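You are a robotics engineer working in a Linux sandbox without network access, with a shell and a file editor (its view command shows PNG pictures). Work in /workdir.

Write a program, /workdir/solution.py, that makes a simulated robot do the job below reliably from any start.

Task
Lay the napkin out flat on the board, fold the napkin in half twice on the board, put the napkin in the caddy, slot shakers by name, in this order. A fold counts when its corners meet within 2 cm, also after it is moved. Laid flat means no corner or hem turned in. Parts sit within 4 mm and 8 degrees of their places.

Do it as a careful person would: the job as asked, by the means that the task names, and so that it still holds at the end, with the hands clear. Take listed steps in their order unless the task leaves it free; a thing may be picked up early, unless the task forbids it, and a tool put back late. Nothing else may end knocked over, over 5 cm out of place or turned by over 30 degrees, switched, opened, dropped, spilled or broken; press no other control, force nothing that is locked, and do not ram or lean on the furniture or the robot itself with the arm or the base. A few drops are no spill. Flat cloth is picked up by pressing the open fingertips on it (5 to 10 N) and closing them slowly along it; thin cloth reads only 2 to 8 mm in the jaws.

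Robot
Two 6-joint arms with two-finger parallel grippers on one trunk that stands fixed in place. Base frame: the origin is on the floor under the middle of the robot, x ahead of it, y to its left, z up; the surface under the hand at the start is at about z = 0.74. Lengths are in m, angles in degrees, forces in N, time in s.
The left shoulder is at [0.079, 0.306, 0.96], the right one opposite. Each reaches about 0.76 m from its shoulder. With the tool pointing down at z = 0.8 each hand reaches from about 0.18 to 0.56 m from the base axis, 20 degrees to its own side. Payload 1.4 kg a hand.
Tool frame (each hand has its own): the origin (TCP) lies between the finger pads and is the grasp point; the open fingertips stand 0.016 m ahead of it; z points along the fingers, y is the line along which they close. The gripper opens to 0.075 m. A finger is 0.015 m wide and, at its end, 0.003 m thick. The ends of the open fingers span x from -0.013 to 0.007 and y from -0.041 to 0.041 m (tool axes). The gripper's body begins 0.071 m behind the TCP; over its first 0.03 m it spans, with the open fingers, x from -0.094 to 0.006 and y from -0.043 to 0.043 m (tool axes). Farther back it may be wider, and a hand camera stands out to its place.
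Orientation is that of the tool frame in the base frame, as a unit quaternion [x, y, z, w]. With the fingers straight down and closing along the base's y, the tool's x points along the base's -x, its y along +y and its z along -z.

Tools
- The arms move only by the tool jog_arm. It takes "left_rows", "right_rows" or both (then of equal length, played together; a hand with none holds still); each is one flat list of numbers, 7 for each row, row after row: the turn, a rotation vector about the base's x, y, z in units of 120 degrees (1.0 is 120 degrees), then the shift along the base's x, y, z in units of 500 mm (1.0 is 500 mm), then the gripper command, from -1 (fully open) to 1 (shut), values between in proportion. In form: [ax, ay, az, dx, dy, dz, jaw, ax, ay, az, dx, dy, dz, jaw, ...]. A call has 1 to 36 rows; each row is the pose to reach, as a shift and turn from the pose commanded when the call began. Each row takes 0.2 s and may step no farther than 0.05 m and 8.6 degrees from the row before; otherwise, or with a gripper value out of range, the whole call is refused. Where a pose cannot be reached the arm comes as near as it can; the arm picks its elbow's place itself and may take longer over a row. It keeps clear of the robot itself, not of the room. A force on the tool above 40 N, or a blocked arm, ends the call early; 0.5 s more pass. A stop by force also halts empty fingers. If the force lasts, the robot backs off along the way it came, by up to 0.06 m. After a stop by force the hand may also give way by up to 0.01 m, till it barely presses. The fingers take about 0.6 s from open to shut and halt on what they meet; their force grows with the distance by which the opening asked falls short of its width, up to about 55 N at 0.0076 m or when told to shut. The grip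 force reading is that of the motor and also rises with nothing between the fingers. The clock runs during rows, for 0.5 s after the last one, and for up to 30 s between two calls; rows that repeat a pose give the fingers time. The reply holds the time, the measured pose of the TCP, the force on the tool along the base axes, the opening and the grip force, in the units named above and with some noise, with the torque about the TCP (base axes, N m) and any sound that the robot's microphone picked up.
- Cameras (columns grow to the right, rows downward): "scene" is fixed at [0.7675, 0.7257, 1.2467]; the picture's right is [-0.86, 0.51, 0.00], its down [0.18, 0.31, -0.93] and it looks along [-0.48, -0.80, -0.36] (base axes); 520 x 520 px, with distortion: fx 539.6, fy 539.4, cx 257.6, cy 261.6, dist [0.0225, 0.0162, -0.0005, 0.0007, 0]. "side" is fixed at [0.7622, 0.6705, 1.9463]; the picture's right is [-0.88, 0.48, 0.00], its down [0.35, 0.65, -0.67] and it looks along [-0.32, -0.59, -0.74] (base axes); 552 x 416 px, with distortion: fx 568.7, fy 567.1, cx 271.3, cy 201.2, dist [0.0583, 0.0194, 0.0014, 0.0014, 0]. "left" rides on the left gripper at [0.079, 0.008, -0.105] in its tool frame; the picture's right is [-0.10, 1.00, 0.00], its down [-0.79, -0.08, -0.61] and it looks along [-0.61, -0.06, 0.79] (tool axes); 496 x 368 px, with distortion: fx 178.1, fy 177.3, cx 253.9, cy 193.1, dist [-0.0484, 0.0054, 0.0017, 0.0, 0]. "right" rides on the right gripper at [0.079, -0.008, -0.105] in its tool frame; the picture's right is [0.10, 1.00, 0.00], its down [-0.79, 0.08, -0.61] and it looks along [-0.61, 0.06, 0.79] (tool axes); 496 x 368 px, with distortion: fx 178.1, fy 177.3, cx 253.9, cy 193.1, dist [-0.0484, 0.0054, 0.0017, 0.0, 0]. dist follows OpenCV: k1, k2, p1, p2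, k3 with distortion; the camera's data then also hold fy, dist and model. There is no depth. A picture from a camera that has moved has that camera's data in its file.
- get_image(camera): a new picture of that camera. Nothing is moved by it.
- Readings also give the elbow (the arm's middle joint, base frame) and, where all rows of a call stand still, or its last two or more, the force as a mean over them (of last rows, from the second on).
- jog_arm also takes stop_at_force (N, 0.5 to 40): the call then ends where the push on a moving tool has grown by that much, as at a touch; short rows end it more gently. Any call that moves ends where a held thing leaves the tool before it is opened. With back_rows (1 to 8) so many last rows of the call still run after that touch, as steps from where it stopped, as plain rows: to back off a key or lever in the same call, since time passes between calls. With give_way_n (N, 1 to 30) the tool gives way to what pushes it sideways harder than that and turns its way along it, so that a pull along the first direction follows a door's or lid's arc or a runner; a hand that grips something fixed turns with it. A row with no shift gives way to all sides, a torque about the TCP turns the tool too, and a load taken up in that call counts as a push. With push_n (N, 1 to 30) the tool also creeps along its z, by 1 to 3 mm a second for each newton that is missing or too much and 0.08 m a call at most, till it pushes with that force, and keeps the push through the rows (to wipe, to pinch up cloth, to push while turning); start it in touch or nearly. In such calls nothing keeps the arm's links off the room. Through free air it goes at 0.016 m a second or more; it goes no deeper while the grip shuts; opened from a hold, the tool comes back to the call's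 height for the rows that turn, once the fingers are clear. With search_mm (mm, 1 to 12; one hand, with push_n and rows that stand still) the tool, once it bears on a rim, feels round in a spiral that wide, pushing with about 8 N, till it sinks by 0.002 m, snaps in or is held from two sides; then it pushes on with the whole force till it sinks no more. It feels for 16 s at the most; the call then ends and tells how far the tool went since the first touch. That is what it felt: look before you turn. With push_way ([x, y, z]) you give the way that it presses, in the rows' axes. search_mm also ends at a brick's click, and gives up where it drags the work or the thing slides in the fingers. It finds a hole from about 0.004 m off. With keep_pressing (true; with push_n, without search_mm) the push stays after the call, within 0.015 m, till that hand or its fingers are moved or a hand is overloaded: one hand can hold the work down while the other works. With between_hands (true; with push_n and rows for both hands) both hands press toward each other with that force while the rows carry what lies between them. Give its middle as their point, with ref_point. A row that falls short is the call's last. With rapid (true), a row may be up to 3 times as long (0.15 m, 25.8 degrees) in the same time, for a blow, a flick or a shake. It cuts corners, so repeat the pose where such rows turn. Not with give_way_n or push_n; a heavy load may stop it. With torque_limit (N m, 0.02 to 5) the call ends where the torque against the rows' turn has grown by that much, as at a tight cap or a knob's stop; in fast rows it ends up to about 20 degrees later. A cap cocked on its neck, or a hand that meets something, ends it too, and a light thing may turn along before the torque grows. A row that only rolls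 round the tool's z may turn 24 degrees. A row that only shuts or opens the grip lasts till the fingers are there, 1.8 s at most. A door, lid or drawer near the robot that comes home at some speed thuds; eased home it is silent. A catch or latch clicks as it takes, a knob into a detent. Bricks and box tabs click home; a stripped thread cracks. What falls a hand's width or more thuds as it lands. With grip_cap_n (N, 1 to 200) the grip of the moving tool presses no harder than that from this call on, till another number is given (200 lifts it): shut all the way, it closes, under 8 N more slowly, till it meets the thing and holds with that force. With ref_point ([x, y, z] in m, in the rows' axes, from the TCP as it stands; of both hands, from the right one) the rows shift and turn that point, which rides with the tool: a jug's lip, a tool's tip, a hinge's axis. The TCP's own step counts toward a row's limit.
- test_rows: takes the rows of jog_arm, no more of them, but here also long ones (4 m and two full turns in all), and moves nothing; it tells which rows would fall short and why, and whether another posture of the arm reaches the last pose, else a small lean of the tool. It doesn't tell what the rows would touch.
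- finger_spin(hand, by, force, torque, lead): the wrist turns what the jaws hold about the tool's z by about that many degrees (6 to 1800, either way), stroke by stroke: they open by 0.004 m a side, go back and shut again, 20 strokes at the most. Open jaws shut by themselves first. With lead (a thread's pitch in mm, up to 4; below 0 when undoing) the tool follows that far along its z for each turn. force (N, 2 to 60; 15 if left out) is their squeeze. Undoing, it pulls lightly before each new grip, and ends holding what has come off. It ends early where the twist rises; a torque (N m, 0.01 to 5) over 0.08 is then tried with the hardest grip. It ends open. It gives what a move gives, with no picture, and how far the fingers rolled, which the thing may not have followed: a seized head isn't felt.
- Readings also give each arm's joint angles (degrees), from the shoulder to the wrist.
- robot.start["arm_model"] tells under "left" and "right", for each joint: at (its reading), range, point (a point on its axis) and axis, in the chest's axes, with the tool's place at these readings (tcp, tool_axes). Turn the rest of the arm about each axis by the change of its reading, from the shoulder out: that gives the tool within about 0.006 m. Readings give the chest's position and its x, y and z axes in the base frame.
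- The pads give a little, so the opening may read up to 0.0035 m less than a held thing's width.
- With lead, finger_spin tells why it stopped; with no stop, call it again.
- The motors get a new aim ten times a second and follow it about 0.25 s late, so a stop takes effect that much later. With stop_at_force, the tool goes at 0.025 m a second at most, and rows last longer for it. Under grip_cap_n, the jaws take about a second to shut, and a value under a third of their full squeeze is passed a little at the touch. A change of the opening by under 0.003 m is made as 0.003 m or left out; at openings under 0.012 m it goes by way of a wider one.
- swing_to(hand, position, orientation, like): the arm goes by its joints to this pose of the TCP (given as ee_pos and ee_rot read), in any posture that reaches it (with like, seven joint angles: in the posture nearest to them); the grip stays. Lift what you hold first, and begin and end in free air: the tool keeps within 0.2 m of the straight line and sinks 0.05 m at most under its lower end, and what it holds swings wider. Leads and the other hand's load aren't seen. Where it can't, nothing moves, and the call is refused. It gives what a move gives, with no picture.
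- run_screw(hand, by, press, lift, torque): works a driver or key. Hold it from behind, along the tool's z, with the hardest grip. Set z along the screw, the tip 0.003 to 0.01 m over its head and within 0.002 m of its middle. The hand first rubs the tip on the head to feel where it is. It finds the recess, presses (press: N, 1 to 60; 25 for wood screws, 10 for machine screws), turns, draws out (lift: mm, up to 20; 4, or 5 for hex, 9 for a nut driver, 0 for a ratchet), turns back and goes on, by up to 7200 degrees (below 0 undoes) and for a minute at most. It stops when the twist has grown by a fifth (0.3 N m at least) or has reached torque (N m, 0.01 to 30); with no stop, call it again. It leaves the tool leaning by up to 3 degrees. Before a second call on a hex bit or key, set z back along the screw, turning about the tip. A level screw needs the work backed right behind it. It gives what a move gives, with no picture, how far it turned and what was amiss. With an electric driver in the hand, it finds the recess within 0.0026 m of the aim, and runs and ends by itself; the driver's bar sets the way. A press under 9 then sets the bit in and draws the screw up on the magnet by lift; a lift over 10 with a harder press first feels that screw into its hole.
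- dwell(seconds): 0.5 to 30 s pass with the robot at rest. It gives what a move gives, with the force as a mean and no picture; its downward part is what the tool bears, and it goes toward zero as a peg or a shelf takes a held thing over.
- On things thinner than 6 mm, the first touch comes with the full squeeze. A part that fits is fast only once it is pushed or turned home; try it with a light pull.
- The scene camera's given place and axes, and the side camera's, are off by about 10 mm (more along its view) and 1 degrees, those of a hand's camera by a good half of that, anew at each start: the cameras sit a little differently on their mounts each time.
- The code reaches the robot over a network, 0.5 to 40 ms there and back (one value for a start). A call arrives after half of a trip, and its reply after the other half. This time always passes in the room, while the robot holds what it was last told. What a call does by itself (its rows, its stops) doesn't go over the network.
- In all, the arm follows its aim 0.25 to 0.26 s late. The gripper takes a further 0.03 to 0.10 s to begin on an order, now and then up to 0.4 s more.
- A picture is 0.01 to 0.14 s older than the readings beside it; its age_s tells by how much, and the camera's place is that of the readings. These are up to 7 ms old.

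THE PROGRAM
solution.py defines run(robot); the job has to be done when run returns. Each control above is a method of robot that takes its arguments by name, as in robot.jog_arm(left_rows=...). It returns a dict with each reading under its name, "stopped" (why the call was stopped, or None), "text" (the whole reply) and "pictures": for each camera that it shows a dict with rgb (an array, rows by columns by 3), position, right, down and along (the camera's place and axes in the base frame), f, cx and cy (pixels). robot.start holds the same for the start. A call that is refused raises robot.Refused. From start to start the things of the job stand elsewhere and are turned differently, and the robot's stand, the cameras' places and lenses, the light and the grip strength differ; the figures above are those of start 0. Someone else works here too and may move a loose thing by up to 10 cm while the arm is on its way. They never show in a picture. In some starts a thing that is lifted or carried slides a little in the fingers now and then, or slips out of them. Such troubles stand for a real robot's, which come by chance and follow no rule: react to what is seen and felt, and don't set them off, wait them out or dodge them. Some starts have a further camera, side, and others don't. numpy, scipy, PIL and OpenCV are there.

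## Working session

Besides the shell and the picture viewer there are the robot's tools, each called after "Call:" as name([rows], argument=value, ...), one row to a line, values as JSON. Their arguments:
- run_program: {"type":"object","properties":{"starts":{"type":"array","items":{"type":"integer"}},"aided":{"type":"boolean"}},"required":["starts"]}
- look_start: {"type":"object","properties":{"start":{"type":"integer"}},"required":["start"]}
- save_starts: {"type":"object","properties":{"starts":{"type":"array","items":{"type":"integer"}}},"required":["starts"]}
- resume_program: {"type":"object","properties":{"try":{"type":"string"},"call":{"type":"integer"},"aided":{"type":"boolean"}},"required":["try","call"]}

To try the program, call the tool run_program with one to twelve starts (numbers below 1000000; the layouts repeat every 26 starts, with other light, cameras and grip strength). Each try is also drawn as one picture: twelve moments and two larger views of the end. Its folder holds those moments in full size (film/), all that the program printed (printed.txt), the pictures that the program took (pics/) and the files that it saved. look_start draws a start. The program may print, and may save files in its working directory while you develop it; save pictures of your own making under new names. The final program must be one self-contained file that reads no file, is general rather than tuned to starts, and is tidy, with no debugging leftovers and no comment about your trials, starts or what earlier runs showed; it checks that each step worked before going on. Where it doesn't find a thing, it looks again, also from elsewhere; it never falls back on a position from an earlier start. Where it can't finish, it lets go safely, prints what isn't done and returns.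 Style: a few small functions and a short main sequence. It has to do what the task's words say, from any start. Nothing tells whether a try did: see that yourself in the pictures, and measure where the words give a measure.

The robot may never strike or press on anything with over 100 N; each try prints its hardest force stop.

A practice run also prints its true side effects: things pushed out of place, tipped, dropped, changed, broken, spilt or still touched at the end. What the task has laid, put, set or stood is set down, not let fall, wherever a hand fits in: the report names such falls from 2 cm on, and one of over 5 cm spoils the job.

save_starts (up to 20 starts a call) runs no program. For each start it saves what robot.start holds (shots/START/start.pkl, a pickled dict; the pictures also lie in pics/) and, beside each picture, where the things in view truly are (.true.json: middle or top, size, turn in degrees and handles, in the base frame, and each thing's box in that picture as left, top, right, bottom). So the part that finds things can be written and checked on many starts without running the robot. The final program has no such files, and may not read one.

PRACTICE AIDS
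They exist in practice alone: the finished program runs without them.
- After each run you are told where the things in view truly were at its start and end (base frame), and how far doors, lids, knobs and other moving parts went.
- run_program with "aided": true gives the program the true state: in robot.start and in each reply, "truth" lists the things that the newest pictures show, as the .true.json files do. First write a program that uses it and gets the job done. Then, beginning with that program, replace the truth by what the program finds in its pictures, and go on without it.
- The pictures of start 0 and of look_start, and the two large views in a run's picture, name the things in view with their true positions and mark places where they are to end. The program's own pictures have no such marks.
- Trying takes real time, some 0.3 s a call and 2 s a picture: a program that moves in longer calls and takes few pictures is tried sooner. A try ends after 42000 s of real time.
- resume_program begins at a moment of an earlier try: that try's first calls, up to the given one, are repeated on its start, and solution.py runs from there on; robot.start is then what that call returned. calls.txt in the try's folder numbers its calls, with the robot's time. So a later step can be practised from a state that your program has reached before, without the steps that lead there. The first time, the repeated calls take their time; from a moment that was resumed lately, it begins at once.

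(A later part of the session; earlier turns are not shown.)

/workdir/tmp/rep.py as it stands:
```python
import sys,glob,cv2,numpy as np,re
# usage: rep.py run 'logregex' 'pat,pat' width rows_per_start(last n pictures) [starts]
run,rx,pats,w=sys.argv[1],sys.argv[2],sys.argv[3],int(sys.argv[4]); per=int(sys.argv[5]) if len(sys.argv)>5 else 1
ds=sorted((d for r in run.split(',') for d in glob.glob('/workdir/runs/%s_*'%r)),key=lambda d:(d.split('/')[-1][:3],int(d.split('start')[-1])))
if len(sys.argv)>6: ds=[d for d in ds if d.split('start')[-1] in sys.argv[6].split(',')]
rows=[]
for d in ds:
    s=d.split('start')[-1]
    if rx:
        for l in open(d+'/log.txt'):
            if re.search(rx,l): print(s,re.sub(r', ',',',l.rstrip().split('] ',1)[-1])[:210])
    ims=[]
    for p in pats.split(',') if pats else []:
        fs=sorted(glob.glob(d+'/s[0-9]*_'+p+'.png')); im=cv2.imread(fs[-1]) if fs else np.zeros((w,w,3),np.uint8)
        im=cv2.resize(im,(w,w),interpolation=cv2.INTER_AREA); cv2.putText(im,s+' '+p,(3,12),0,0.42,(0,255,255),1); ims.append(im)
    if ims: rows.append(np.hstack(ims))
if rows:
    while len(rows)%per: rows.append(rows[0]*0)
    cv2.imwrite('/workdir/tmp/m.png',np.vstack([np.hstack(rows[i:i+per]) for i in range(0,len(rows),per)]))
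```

```bash
cd /workdir; for s in 2035 2061 2087 2170 2196 2197 2223 2758 2784 2810 2836 2862; do echo "== $s"; grep -E "swivel|axis|pick |LAND|end |stop|=square|=fixed|=slid|=caddy|Error|Unfin" runs/110_start$s/log.txt | cut -c1-170; done
```

```text
== 2035
[77 107s] pick True [('l', 't0', [-1, 1], 0.0016), ('r', 't0', [-6, 1], 0.0016)]
[96 132s] swivel right -0.025 -91 far 0.45
[107 149s] axis 53
[107 149s] swivel right -0.025 -53 far 0.46
[120 167s] axis 43
[120 167s] swivel right -0.025 -43 far 0.46
[134 185s] axis 41
[152 207s] pick True [('l', 't27', [3, -9], 0.0016), ('r', 't27', [-2, -2], 0.0084)]
[157 210s] end [112.  32.] -30
[162 215s] end [103.  19.] -33
[169 222s] brush stop None
[176 232s] =square [[41, 57, 3], [-6, 123, 1], [-15, 120, 9], [132, 103, 13]] pairs [[-91, -46, -10], [9, 3, -8]] spread 148 open 0.32 top 29
[193 256s] =fixed [[37, 53, 3], [-9, 118, 1], [-19, 115, 9], [125, 96, 2]] pairs [[-88, -43, 1], [10, 3, -8]] spread 145 open 0.31 top 29
== 2061
[82 111s] pick True [('l', 't0', [-1, 1], 0.0015), ('r', 't0', [-3, 1], 0.0018)]
[101 136s] swivel right -0.025 -98 far 0.46
[118 159s] axis 47
[118 159s] swivel right -0.025 -47 far 0.46
[132 178s] axis 42
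[132 178s] swivel right -0.025 -42 far 0.46
[145 196s] axis 22
[157 212s] pick True [('l', 't27', [-4, -3], 0.0018), ('r', 't27', [-5, -3], 0.0022)]
[164 221s] LAND [-7, -54, 0] hang [-14, -49, -25] sep 107
[169 228s] LAND [-4, -46, 0] hang [-9, -44, -24] sep 111
[188 248s] =square [[-106, 4, 1], [-84, 66, 1], [-95, 20, 1], [44, -115, 19]] pairs [[-150, 119, -18], [11, 46, 0]] spread 222 open 0.27 top 35
[203 273s] =fixed [[-104, 4, 1], [-77, 62, 1], [-87, 19, 1], [44, -117, 19]] pairs [[-148, 121, -18], [10, 43, 0]] spread 216 open 0.27 top 34
== 2087
[76 107s] pick True [('l', 't0', [2, 1], 0.0018), ('r', 't0', [-2, 4], 0.0018)]
[96 133s] swivel right -0.025 -95 far 0.45
[110 154s] axis 42
[110 154s] swivel right -0.025 -42 far 0.46
[124 172s] axis 17
[124 172s] swivel left -0.025 -17 far 0.45
[136 191s] axis 9
[144 213s] pick True [('l', 't0', [-6, 1], 0.0033)]
[158 230s] pick True [('r', 't3', [-2, 0], 0.0027)]
[163 233s] end [84. 76.] 18
[168 236s] end [68. 76.] 6
[175 243s] brush stop None
[182 252s] =square [[39, 97, 3], [80, 124, 1], [68, 127, 1], [71, 85, 7]] pairs [[-32, 12, -4], [12, -3, 0]] spread 49 open 0.2 top 43
[195 271s] =fixed [[114, 59, 8], [118, 115, 1], [106, 117, 2], [159, 44, 16]] pairs [[-45, 15, -8], [12, -2, -1]] spread 91 open 0.21 top 35
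== 2170
[82 112s] pick True [('l', 't0', [-2, 0], 0.0018), ('r', 't0', [-3, 1], 0.0018)]
[101 137s] swivel right -0.05 -90 far 0.45
[114 157s] axis 31
[114 157s] swivel right -0.05 -31 far 0.45
[127 174s] axis 17
[127 174s] swivel right -0.05 -17 far 0.45
[139 189s] axis 13
[157 211s] pick True [('l', 't27', [-10, 4], 0.0024), ('r', 't27', [5, 1], 0.0022)]
[164 220s] LAND [6, 16, 0] hang [3, -14, -16] sep 117
[169 228s] LAND [-4, 0, -1] hang [3, -10, -10] sep 122
[188 247s] =square [[-143, 40, 1], [-130, 69, 2], [-140, 73, 1], [-142, 29, 13]] pairs [[-1, 11, -12], [10, -4, 1]] spread 46 open 0.25 top 32
[203 266s] =fixed [[-144, 34, 1], [-117, 60, 2], [-126, 66, 1], [-132, 26, 13]] pairs [[-12, 8, -12], [9, -6, 1]] spread 42 open 0.25 top 32
[205 268s] swivel right 0 -11 far 0.42
[220 285s] =slid [[-157, -23, 1], [-133, -1, 3], [-141, 6, 1], [-147, -32, 15]] pairs [[-10, 9, -14], [8, -7, 2]] spread 41 open 0.25 top 28
[229 300s] STOPPED stopped in row 14 (right hand): the held thing left the tool; the commanded pose is now the measured one
[232 303s] pick True [('r', 't0', [2, 0], 0.0029)]
[241 316s] =caddy [[-112, -279, -9], [-32, -266, -13], [-33, -253, -15], [-79, -287, -6]] pairs [[-33, 8, -3], [1, -13, 2]] spread 83 open 0.26 top 21
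== 2196
[127 176s] pick True [('l', 't0', [-7, 3], 0.0017), ('r', 't0', [-5, 2], 0.0017)]
[147 203s] swivel right -0.05 -89 far 0.45
[163 226s] axis 40
[163 226s] swivel right -0.05 -40 far 0.45
[174 244s] axis 17
[174 244s] swivel right -0.05 -17 far 0.45
[185 258s] axis 10
[197 278s] pick True [('l', 't12', [4, -4], 0.002)]
[217 302s] pick True [('r', 't3', [-3, -1], 0.0017)]
[222 304s] end [180.  48.] 6
[227 309s] end [237. -53.] -5
[228 311s] stop out of reach
[229 312s] stop out of reach
[230 314s] stop out of reach
[234 317s] brush stop out of reach
[240 324s] =square [[120, 96, 14], [41, 141, 1], [50, 139, 1], [137, 77, 12]] pairs [[-17, 19, 2], [-9, 2, 0]] spread 115 open 0.26 top 46
[255 344s] =fixed [[124, 96, 15], [46, 144, 1], [56, 142, 1], [140, 77, 11]] pairs [[-16, 19, 4], [-10, 2, 0]] spread 115 open 0.25 top 46
== 2197
[83 108s] pick True [('l', 't0', [-3, -1], 0.0016), ('r', 't0', [-3, 1], 0.0016)]
[103 135s] swivel right 0 -93 far 0.40
[117 154s] axis 3
[134 183s] pick True [('l', 't6', [-1, -1], 0.0023)]
[154 205s] pick True [('r', 't3', [-3, -1], 0.0023)]
[161 214s] LAND [30, 11, 0] hang [37, -1, 6] sep 110
[166 221s] LAND [41, 21, 0] hang [35, 7, 2] sep 114
[185 240s] =square [[-72, 65, 10], [-77, 61, 1], [-39, 88, 1], [-68, 46, 11]] pairs [[-33, -23, 9], [-9, 15, -10]] spread 52 open 0.26 top 26
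[200 258s] =fixed [[-53, 53, 3], [-60, 49, 1], [-24, 77, 1], [-53, 24, 1]] pairs [[-29, -24, 2], [-7, 25, 0]] spread 59 open 0.26 top 25
[202 260s] swivel right 0 -21 far 0.43
[219 282s] =slid [[-125, -16, 3], [-134, -20, 1], [-90, -9, 1], [-145, -38, 1]] pairs [[-35, -7, 2], [11, 18, 0]] spread 62 open 0.27 top 25
[233 300s] pick True [('r', 't2', [-4, 1], 0.0018)]
[241 310s] =caddy [[-87, -280, -10], [-43, -244, -15], [-1, -257, -15], [-80, -300, -7]] pairs [[-7, 20, -3], [-42, 13, 0]] spread 90 open 0.3 top 10
== 2223
[131 170s] pick True [('l', 't0', [1, -2], 0.0014), ('r', 't0', [-4, -2], 0.0022)]
[150 197s] swivel right 0 -92 far 0.40
[165 218s] axis 6
[174 233s] pick True [('l', 't27', [-4, -5], 0.0018), ('r', 't27', [-6, 0], 0.0029)]
[179 236s] end [129. 122.] 22
[184 240s] end [123. 122.] 18
[192 248s] brush stop None
[199 258s] =square [[60, -2, 26], [57, 104, 1], [40, 115, 1], [109, 41, 39]] pairs [[-49, -43, -13], [17, -11, 0]] spread 120 open 0.2 top 157
[217 279s] =fixed [[179, 16, 3], [57, 106, 1], [40, 117, 1], [204, 45, -9]] pairs [[-25, -29, 12], [17, -11, 0]] spread 179 open 0.26 top 42
== 2758
[84 120s] pick True [('l', 't0', [-2, 2], 0.0017), ('r', 't0', [-5, 4], 0.002)]
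[104 146s] swivel left -0.05 -91 far 0.50
[118 165s] axis 52
[118 165s] swivel left -0.05 -52 far 0.50
[134 186s] axis 51
[134 186s] swivel left -0.05 -51 far 0.50
[151 207s] axis 49
[167 229s] pick False [('l', 't27', [7, -11], 0.0006), ('r', 't27', [-4, 0], 0.0017)]
[194 264s] pick True [('l', 't27', [5, -9], 0.0014), ('r', 't27', [-2, 0], 0.0023)]
[199 268s] end [141.  31.] 1
[204 272s] end [124.  21.] -17
[212 280s] brush stop None
[219 288s] =square [[129, -60, 29], [30, 82, 1], [29, 77, 3], [108, -63, 13]] pairs [[21, 3, 16], [1, 5, -2]] spread 175 open 0.33 top 53
[237 309s] =fixed [[129, -60, 29], [29, 80, 1], [26, 73, 3], [107, -63, 13]] pairs [[22, 3, 16], [3, 7, -2]] spread 174 open 0.32 top 53
== 2784
[77 114s] pick True [('l', 't0', [-3, 3], 0.0016), ('r', 't0', [-8, 4], 0.002)]
[97 140s] swivel left -0.05 -88 far 0.50
[112 160s] axis 50
[112 160s] swivel left -0.05 -50 far 0.50
[126 179s] axis 43
[126 179s] swivel left -0.05 -43 far 0.50
[143 199s] axis 36
[159 220s] pick False [('l', 't27', [-5, -14], 0.0121), ('r', 't27', [5, 10], 0.0119)]
[183 252s] pick False [('l', 't27', [-7, -2], 0.0121), ('r', 't27', [-1, 6], 0.0126)]
    raise Unfinished("end not taken")
<run_path>.Unfinished: end not taken
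== 2810
[84 120s] pick True [('l', 't0', [-3, 2], 0.0019), ('r', 't0', [-8, 4], 0.0024)]
[104 145s] swivel left -0.025 -94 far 0.52
[121 168s] axis 77
[121 168s] swivel left -0.05 -77 far 0.51
[139 191s] axis 61
[139 191s] swivel left -0.05 -61 far 0.50
[159 215s] axis 52
[175 237s] pick False [('l', 't27', [6, -12], 0.0), ('r', 't27', [-3, 1], 0.0048)]
[199 270s] pick True [('l', 't27', [7, -10], 0.0019), ('r', 't27', [-3, 1], 0.0017)]
[204 275s] end [46. 85.] 0
[209 279s] end [48. 88.] -5
[215 284s] brush stop None
[222 293s] =square [[-82, -85, 1], [-74, 138, 1], [-42, 188, 1], [67, 3, 15]] pairs [[-149, -88, -14], [-32, -50, 0]] spread 276 open 0.39 top 33
[240 313s] =fixed [[-82, -85, 1], [-77, 134, 1], [-50, 185, 1], [67, 3, 15]] pairs [[-149, -88, -14], [-27, -51, 0]] spread 272 open 0.39 top 33
== 2836
[80 118s] pick True [('l', 't0', [-2, 1], 0.0016), ('r', 't0', [-4, 3], 0.0022)]
[98 143s] swivel left -0.05 -96 far 0.51
[117 168s] axis 89
[117 168s] swivel left -0.05 -89 far 0.50
[135 192s] axis 72
[135 192s] swivel left -0.05 -72 far 0.51
[146 205s] left hand out of reach, approached as far as the arm can row 2 (row 2: joint 3 at its end (1 is at the shoulder); short by 0.008 m and 0.0 degrees)
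[153 211s] axis 72
[161 236s] pick True [('l', 't0', [0, -3], 0.0017)]
[182 266s] pick True [('l', 't0', [0, -1], 0.0016)]
    raise Unfinished("end not taken")
<run_path>.Unfinished: end not taken
== 2862
[77 115s] pick True [('l', 't0', [-4, 1], 0.0016), ('r', 't0', [-7, 3], 0.0016)]
[97 140s] swivel left -0.05 -90 far 0.50
[111 161s] axis 53
[111 161s] swivel left -0.05 -53 far 0.50
[125 179s] axis 38
[125 179s] swivel left -0.05 -38 far 0.50
[142 200s] axis 32
[156 224s] pick True [('l', 't0', [-5, -1], 0.002)]
[172 244s] pick True [('r', 't3', [-1, -3], 0.0086)]
[179 252s] LAND [3, -86, 0] hang [-14, -91, -35] sep 116
[184 260s] LAND [-4, -95, 0] hang [-5, -91, -19] sep 118
[203 279s] =square [[-91, -39, 1], [-81, -3, 1], [-79, -101, 1], [54, -71, 7]] pairs [[-10, -36, 0], [-133, -30, -6]] spread 151 open 0.27 top 36
[219 298s] =fixed [[-85, -31, 2], [-92, 6, 1], [-86, -94, 1], [47, -60, 8]] pairs [[7, -37, 1], [-133, -34, -7]] spread 154 open 0.27 top 35
```

```bash
cd /workdir; python3 tmp/rep.py 110 'XXXX' 'strip,turned' 170 1 >/dev/null; python3 -c "
from PIL import Image; print(Image.open('tmp/m.png').size)"
```

```text
(340, 2040)
```

View /workdir/tmp/m.png

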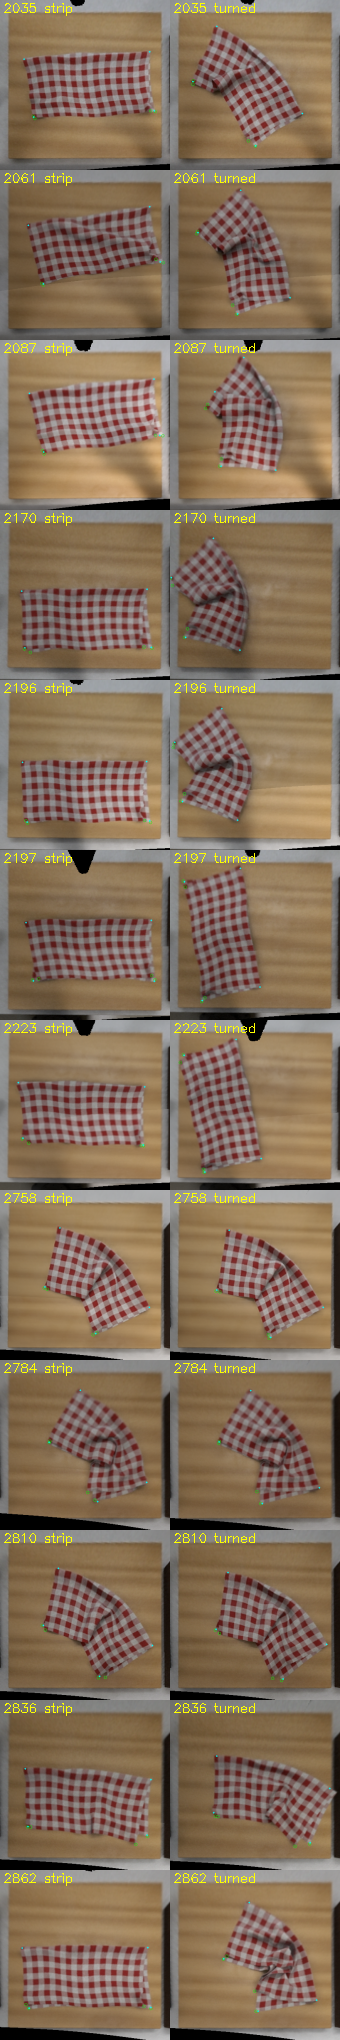

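```bash
cd /workdir; cat tmp/rep.py; ls runs/110_start2197 | head -80 | tr '\n' ' '; python3 tmp/rep.py 110 'XXXX' 'pheldE,ptop2,pmid2,plow2,low2,pbrushed,pplaced2,square,near1,near2,pheldC,pcarried,caddy' 250 1 2197,2223,2170,2087 >/dev/null; python3 -c "
from PIL import Image; print(Image.open('tmp/m.png').size)"
```

```text
import sys,glob,cv2,numpy as np,re
# usage: rep.py run 'logregex' 'pat,pat' width rows_per_start(last n pictures) [starts]
run,rx,pats,w=sys.argv[1],sys.argv[2],sys.argv[3],int(sys.argv[4]); per=int(sys.argv[5]) if len(sys.argv)>5 else 1
ds=sorted((d for r in run.split(',') for d in glob.glob('/workdir/runs/%s_*'%r)),key=lambda d:(d.split('/')[-1][:3],int(d.split('start')[-1])))
if len(sys.argv)>6: ds=[d for d in ds if d.split('start')[-1] in sys.argv[6].split(',')]
rows=[]
for d in ds:
    s=d.split('start')[-1]
    if rx:
        for l in open(d+'/log.txt'):
            if re.search(rx,l): print(s,re.sub(r', ',',',l.rstrip().split('] ',1)[-1])[:210])
    ims=[]
    for p in pats.split(',') if pats else []:
        fs=sorted(glob.glob(d+'/s[0-9]*_'+p+'.png')); im=cv2.imread(fs[-1]) if fs else np.zeros((w,w,3),np.uint8)
        im=cv2.resize(im,(w,w),interpolation=cv2.INTER_AREA); cv2.putText(im,s+' '+p,(3,12),0,0.42,(0,255,255),1); ims.append(im)
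    if ims: rows.append(np.hstack(ims))
if rows:
    while len(rows)%per: rows.append(rows[0]*0)
    cv2.imwrite('/workdir/tmp/m.png',np.vstack([np.hstack(rows[i:i+per]) for i in range(0,len(rows),per)]))
calls.pkl calls.txt cp017.pkl cp028.pkl cp041.pkl cp052.pkl cp065.pkl cp087.pkl cp090.pkl cp102.pkl cp116.pkl cp138.pkl cp169.pkl cp172.pkl cp184.pkl cp199.pkl cp218.pkl cp240.pkl film film.png k017_start.pkl k028_draw_corner.pkl k041_draw_corner.pkl k052_draw_corner.pkl k065_draw_corner.pkl k087_fold_by_cor.pkl k090_fold_by_cor.pkl k102_strip.pkl k116_turned.pkl k138_fold2.pkl k169_fold2.pkl k172_fold2.pkl k184_square.pkl k199_fixed.pkl k218_slid.pkl k240_caddy.pkl log.txt pics printed.txt s017_start.png s028_draw_corner.png s041_draw_corner.png s052_draw_corner.png s065_draw_corner.png s087_fold_by_cor.png s090_fold_by_cor.png s095_pplaced.png s102_strip.png s116_turned.png s135_pheldA.png s138_fold2.png s155_pheldE.png s157_ptop2.png s169_fold2.png s172_fold2.png s177_pplaced2.png s184_square.png s187_near1.png s199_fixed.png s202_near2.png s218_slid.png s234_pheldC.png s236_pcarried.png s240_caddy.png solution.py (3250, 1000)
```

```bash
cd /workdir; python3 tmp/rep.py 110 'XXXX' 'pplaced2,square,near1,near2,pheldC,pcarried,caddy' 280 1 2197,2170 >/dev/null; cp tmp/m.png tmp/m1.png; python3 tmp/rep.py 110 'XXXX' 'pheldE,ptop2,pmid2,plow2,low2,pbrushed,square' 280 1 2223,2087,2196 > /dev/null
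```

```text
(no output)
```

View /workdir/tmp/m1.png

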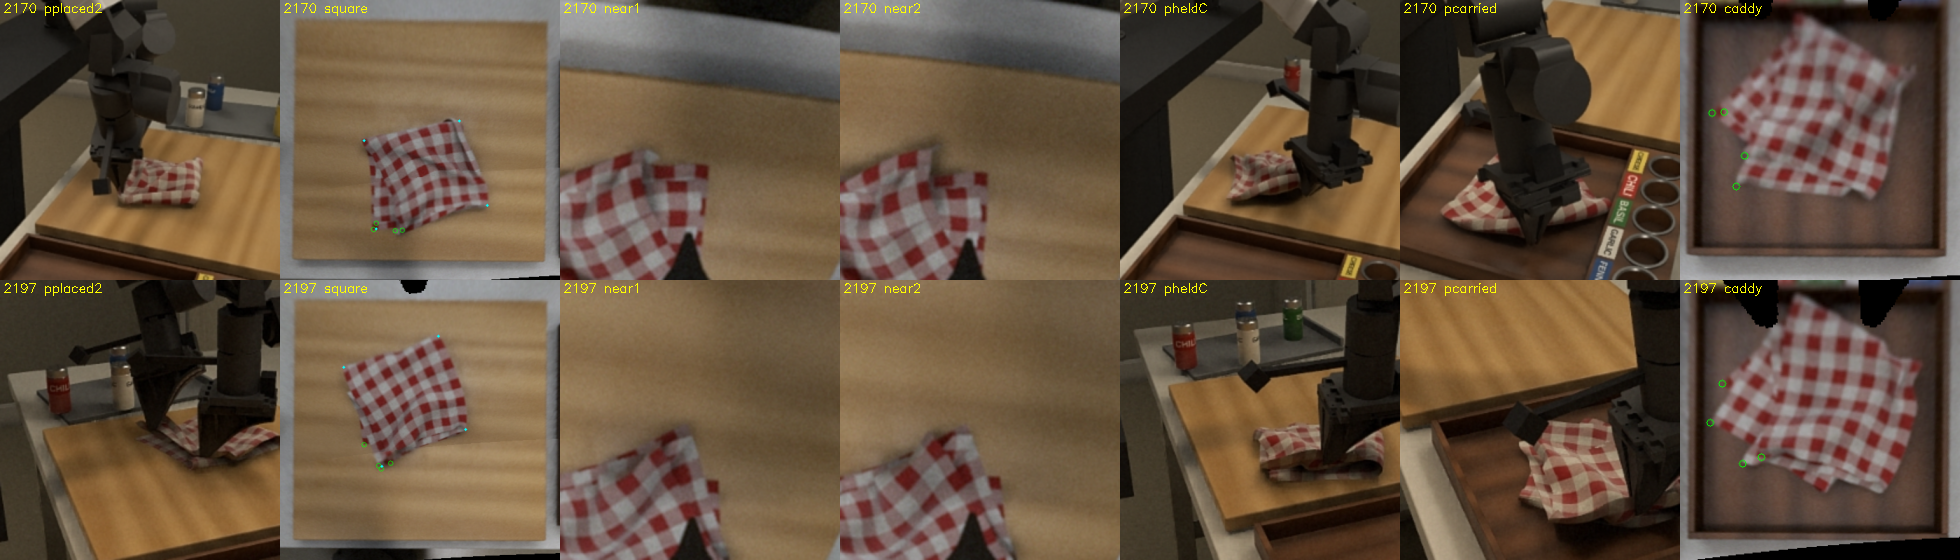

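View /workdir/tmp/m.png

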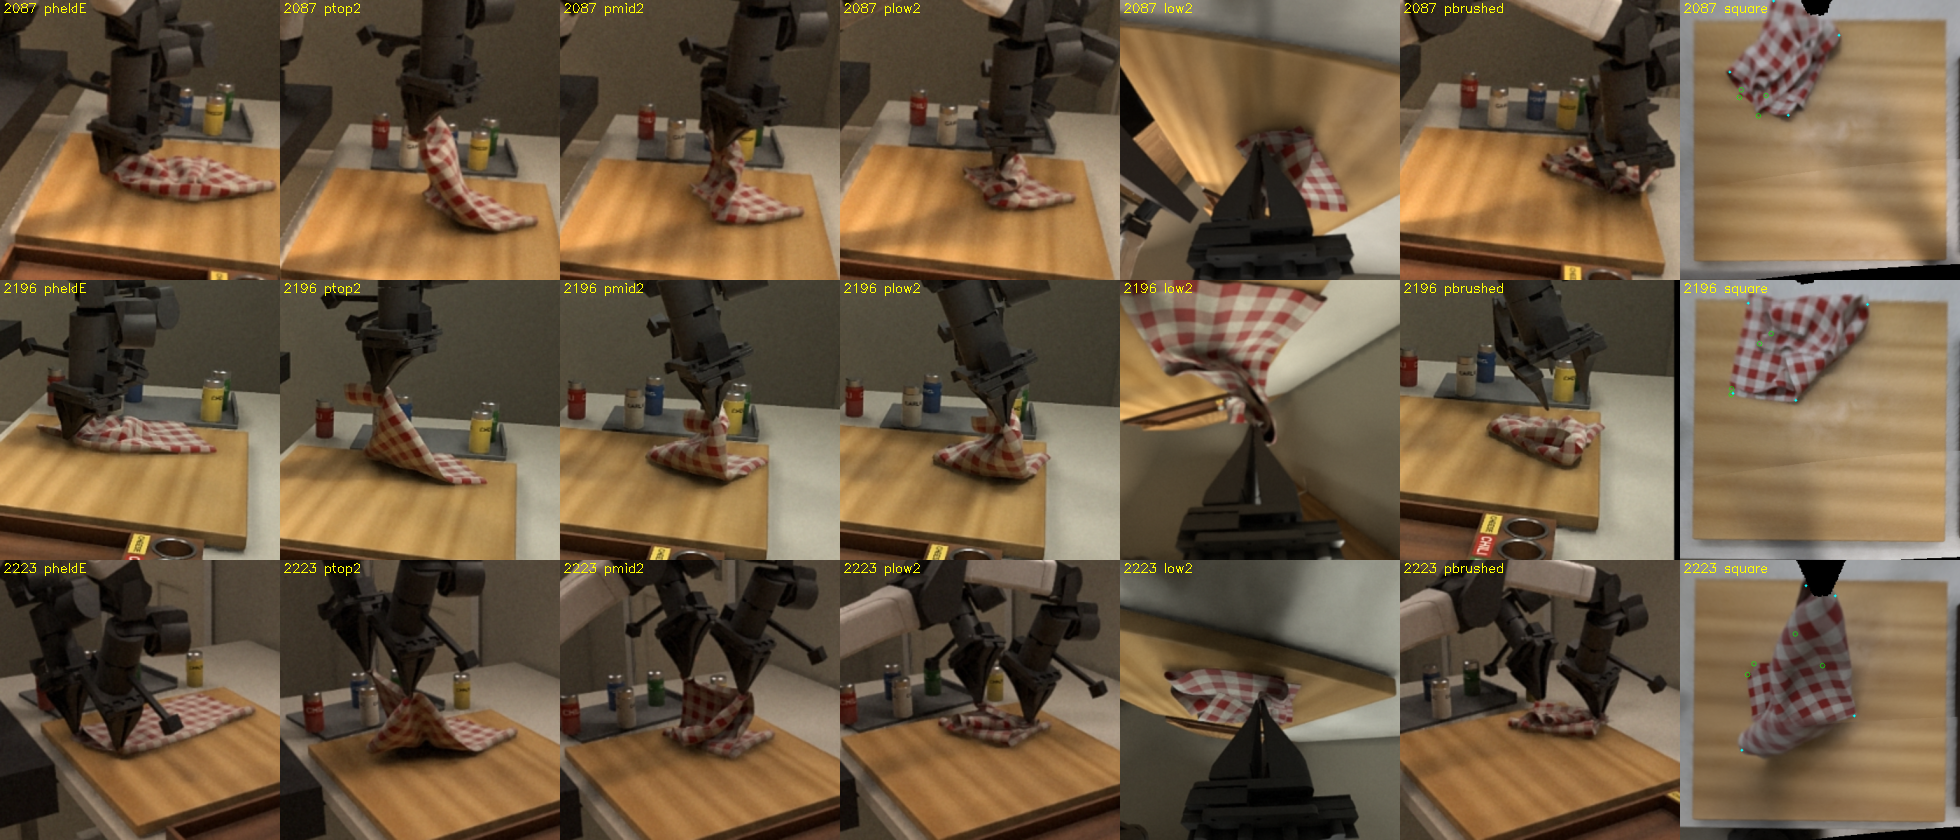

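```bash
cd /workdir; cat dev/debug.py; cat build.sh; head -30 runs/110_start2197/calls.txt | cut -c1-150; ls runs/110_start2197/pics | wc -l; for s in 2035 2061 2087 2170 2196 2197 2223 2758 2784 2810 2836 2862; do echo $s $(stat -c '%y' runs/110_start$s/solution.py | cut -c12-19) $(stat -c '%y' runs/110_start$s/k0*start.pkl | cut -c12-19) $(stat -c '%y' runs/110_start$s/log.txt | cut -c12-19) $(stat -c '%y' runs/110_start$s/film.png | cut -c12-19) $(tail -1 runs/110_start$s/calls.txt | cut -c1-30) $(grep -c get_image runs/110_start$s/calls.txt); done; nproc
```

```text
# ---- development only
import pickle, os, time, sys, traceback
np.set_printoptions(suppress=True, linewidth=200, precision=3)
class Spy:
    def __init__(s, robot):
        s.r, s.start, s.Refused, s.n = robot, robot.start, robot.Refused, 0
        s.truth = robot.start.get("truth"); s.calls = []; s.t = 0; s.boards = [t for t in s.truth or [] if t["name"] == "board"]
    def __getattr__(s, name):
        def call(**kw):
            if s.t > CAP[0]: raise TimeoutError("cap")
            r = getattr(s.r, name)(**kw); s.n += 1; s.t = r.get("t", s.t)
            if r.get("truth"): s.truth = r["truth"]
            s.boards = s.boards or [t for t in s.truth or [] if t["name"] == "board"]
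            if r.get("stopped"): log("STOPPED", r["stopped"])
            for k in r:
                if "out of reach" in k or "short" in k: log(k, r[k])
            s.calls.append((name, kw, {k: v for k, v in r.items() if k != "pictures"}))
            return r
        return call
SPY = [None]; CAP = [1500]
def log(*a):
    with open("log.txt", "a") as f: print("[%d %.0fs]" % (SPY[0].n, SPY[0].t), *a, file=f)
def truth(name, key="centre"):
    v = np.array([t[key] for t in SPY[0].truth if t["name"] == name and key in t][0])
    if RIG and key in ("centre", "top", "own_corners", "corners"):
        b = [t for t in SPY[0].boards if "yaw" in t][0]
        v = apply(RIG[0].world.frame("board") @ np.linalg.inv(pose([*b.get("top", b.get("centre"))[:2], TABLE_Z], turn(np.radians(b["yaw"] + 90) * UP))), v)
    return v
RIG = []; LIGHT = [None]
def snap(tag, cams=("scene",)):
    for c in cams:
        if c in ("side",) and c not in SIDE: continue
        im = SPY[0].get_image(camera=c)["pictures"][c]["rgb"]
        cv2.imwrite("s%03d_%s_%s.png" % (SPY[0].n, tag, c), im[..., ::-1])
    t = [t for t in SPY[0].truth or [] if t["name"] == "napkin"]
    if t: log("snap", tag, t[0]["own_corners"], {k: v for k, v in t[0].items() if k not in ("own_corners", "corners", "name")})
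SIDE = ["side"]
def keep(tag, obj):
    pickle.dump(obj.__dict__ if isinstance(obj, View) else obj, open("k%03d_%s.pkl" % (SPY[0].n, tag), "wb"))
def checkpoint(rig, **extra):
    pickle.dump(({k: v for k, v in rig.__dict__.items() if k not in ("robot", "world")}, rig.world.state, rig.world.covariance, dict(extra, start=LIGHT[0], boards=SPY[0].boards)), open("cp%03d.pkl" % SPY[0].n, "wb"))
    log("checkpoint")
def restore(robot, path, start):
    class R0: pass
    d, state, covariance, extra = pickle.load(open(path, "rb"))
    r0 = R0(); r0.start = extra.get("start") or pickle.load(open("/workdir/shots/%d/start.pkl" % start, "rb")); LIGHT[0] = dict(r0.start, pictures={})
    rig = Rig(r0); rig.world.state, rig.world.covariance = state, covariance
    if extra.get("boards"): SPY[0].boards = extra["boards"]
    rig.__dict__.update(d); rig.robot = robot
    RIG[:] = [rig]
    if 'left_ee_pos' in robot.start: rig.reading = robot.start
    return rig, extra
def run(robot):
    SPY[0] = Spy(robot); LIGHT[0] = dict(robot.start, pictures={})
    try: experiment(SPY[0])
    except Exception: log(traceback.format_exc())
    finally: pickle.dump(SPY[0].calls, open("calls.pkl", "wb"))
#!/bin/bash
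# usage: build.sh [experiment file]; without one, builds the plain program
cd /workdir
if [ -n "$1" ]; then cat parts/*.py dev/debug.py "$@" > solution.py; else cat parts/*.py > solution.py; fi
python3 -m py_compile solution.py && wc -l solution.py
1 2.3 s jog_arm
2 2.3 s get_image
3 2.4 s get_image
4 4.5 s jog_arm
5 4.5 s get_image
6 7.5 s jog_arm
7 7.5 s get_image
8 12.0 s jog_arm
9 12.0 s get_image
10 13.8 s jog_arm
11 13.8 s get_image
12 17.4 s jog_arm
13 17.4 s get_image
14 22.2 s jog_arm
15 22.2 s get_image
16 23.9 s jog_arm
17 23.9 s get_image
18 26.2 s jog_arm
19 26.9 s jog_arm
20 29.0 s jog_arm
21 32.8 s jog_arm
22 33.5 s jog_arm
23 34.4 s jog_arm
24 35.7 s jog_arm
25 37.6 s jog_arm
26 37.6 s get_image
27 39.3 s jog_arm
28 39.3 s get_image
29 41.7 s jog_arm
30 42.5 s jog_arm
132
2035 05:26:45 05:27:28 05:44:14 00:00:00 195 260.5 s get_image 57
2061 05:26:47 05:27:30 05:45:48 00:00:00 205 277.0 s get_image 58
2087 05:26:45 05:27:28 05:46:15 00:00:00 197 275.8 s get_image 59
2170 05:26:43 05:27:29 05:49:08 00:00:00 241 315.7 s get_image 66
2196 05:26:10 05:27:03 05:50:29 00:00:00 257 346.9 s get_image 67
2197 05:26:41 05:27:29 05:50:46 00:00:00 241 310.0 s get_image 62
2223 05:26:46 05:27:34 05:46:40 00:00:00 219 281.9 s get_image 59
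2758 05:26:11 05:27:00 05:47:31 00:00:00 239 312.0 s get_image 63
2784 05:26:10 05:27:01 05:44:40 00:00:00 191 263.3 s get_image 48
2810 05:26:11 05:27:02 05:48:14 00:00:00 242 316.0 s get_image 63
2836 05:26:11 05:27:02 05:46:47 00:00:00 191 273.3 s get_image 48
2862 05:26:11 05:27:01 05:48:59 00:00:00 221 299.8 s get_image 60
2
```

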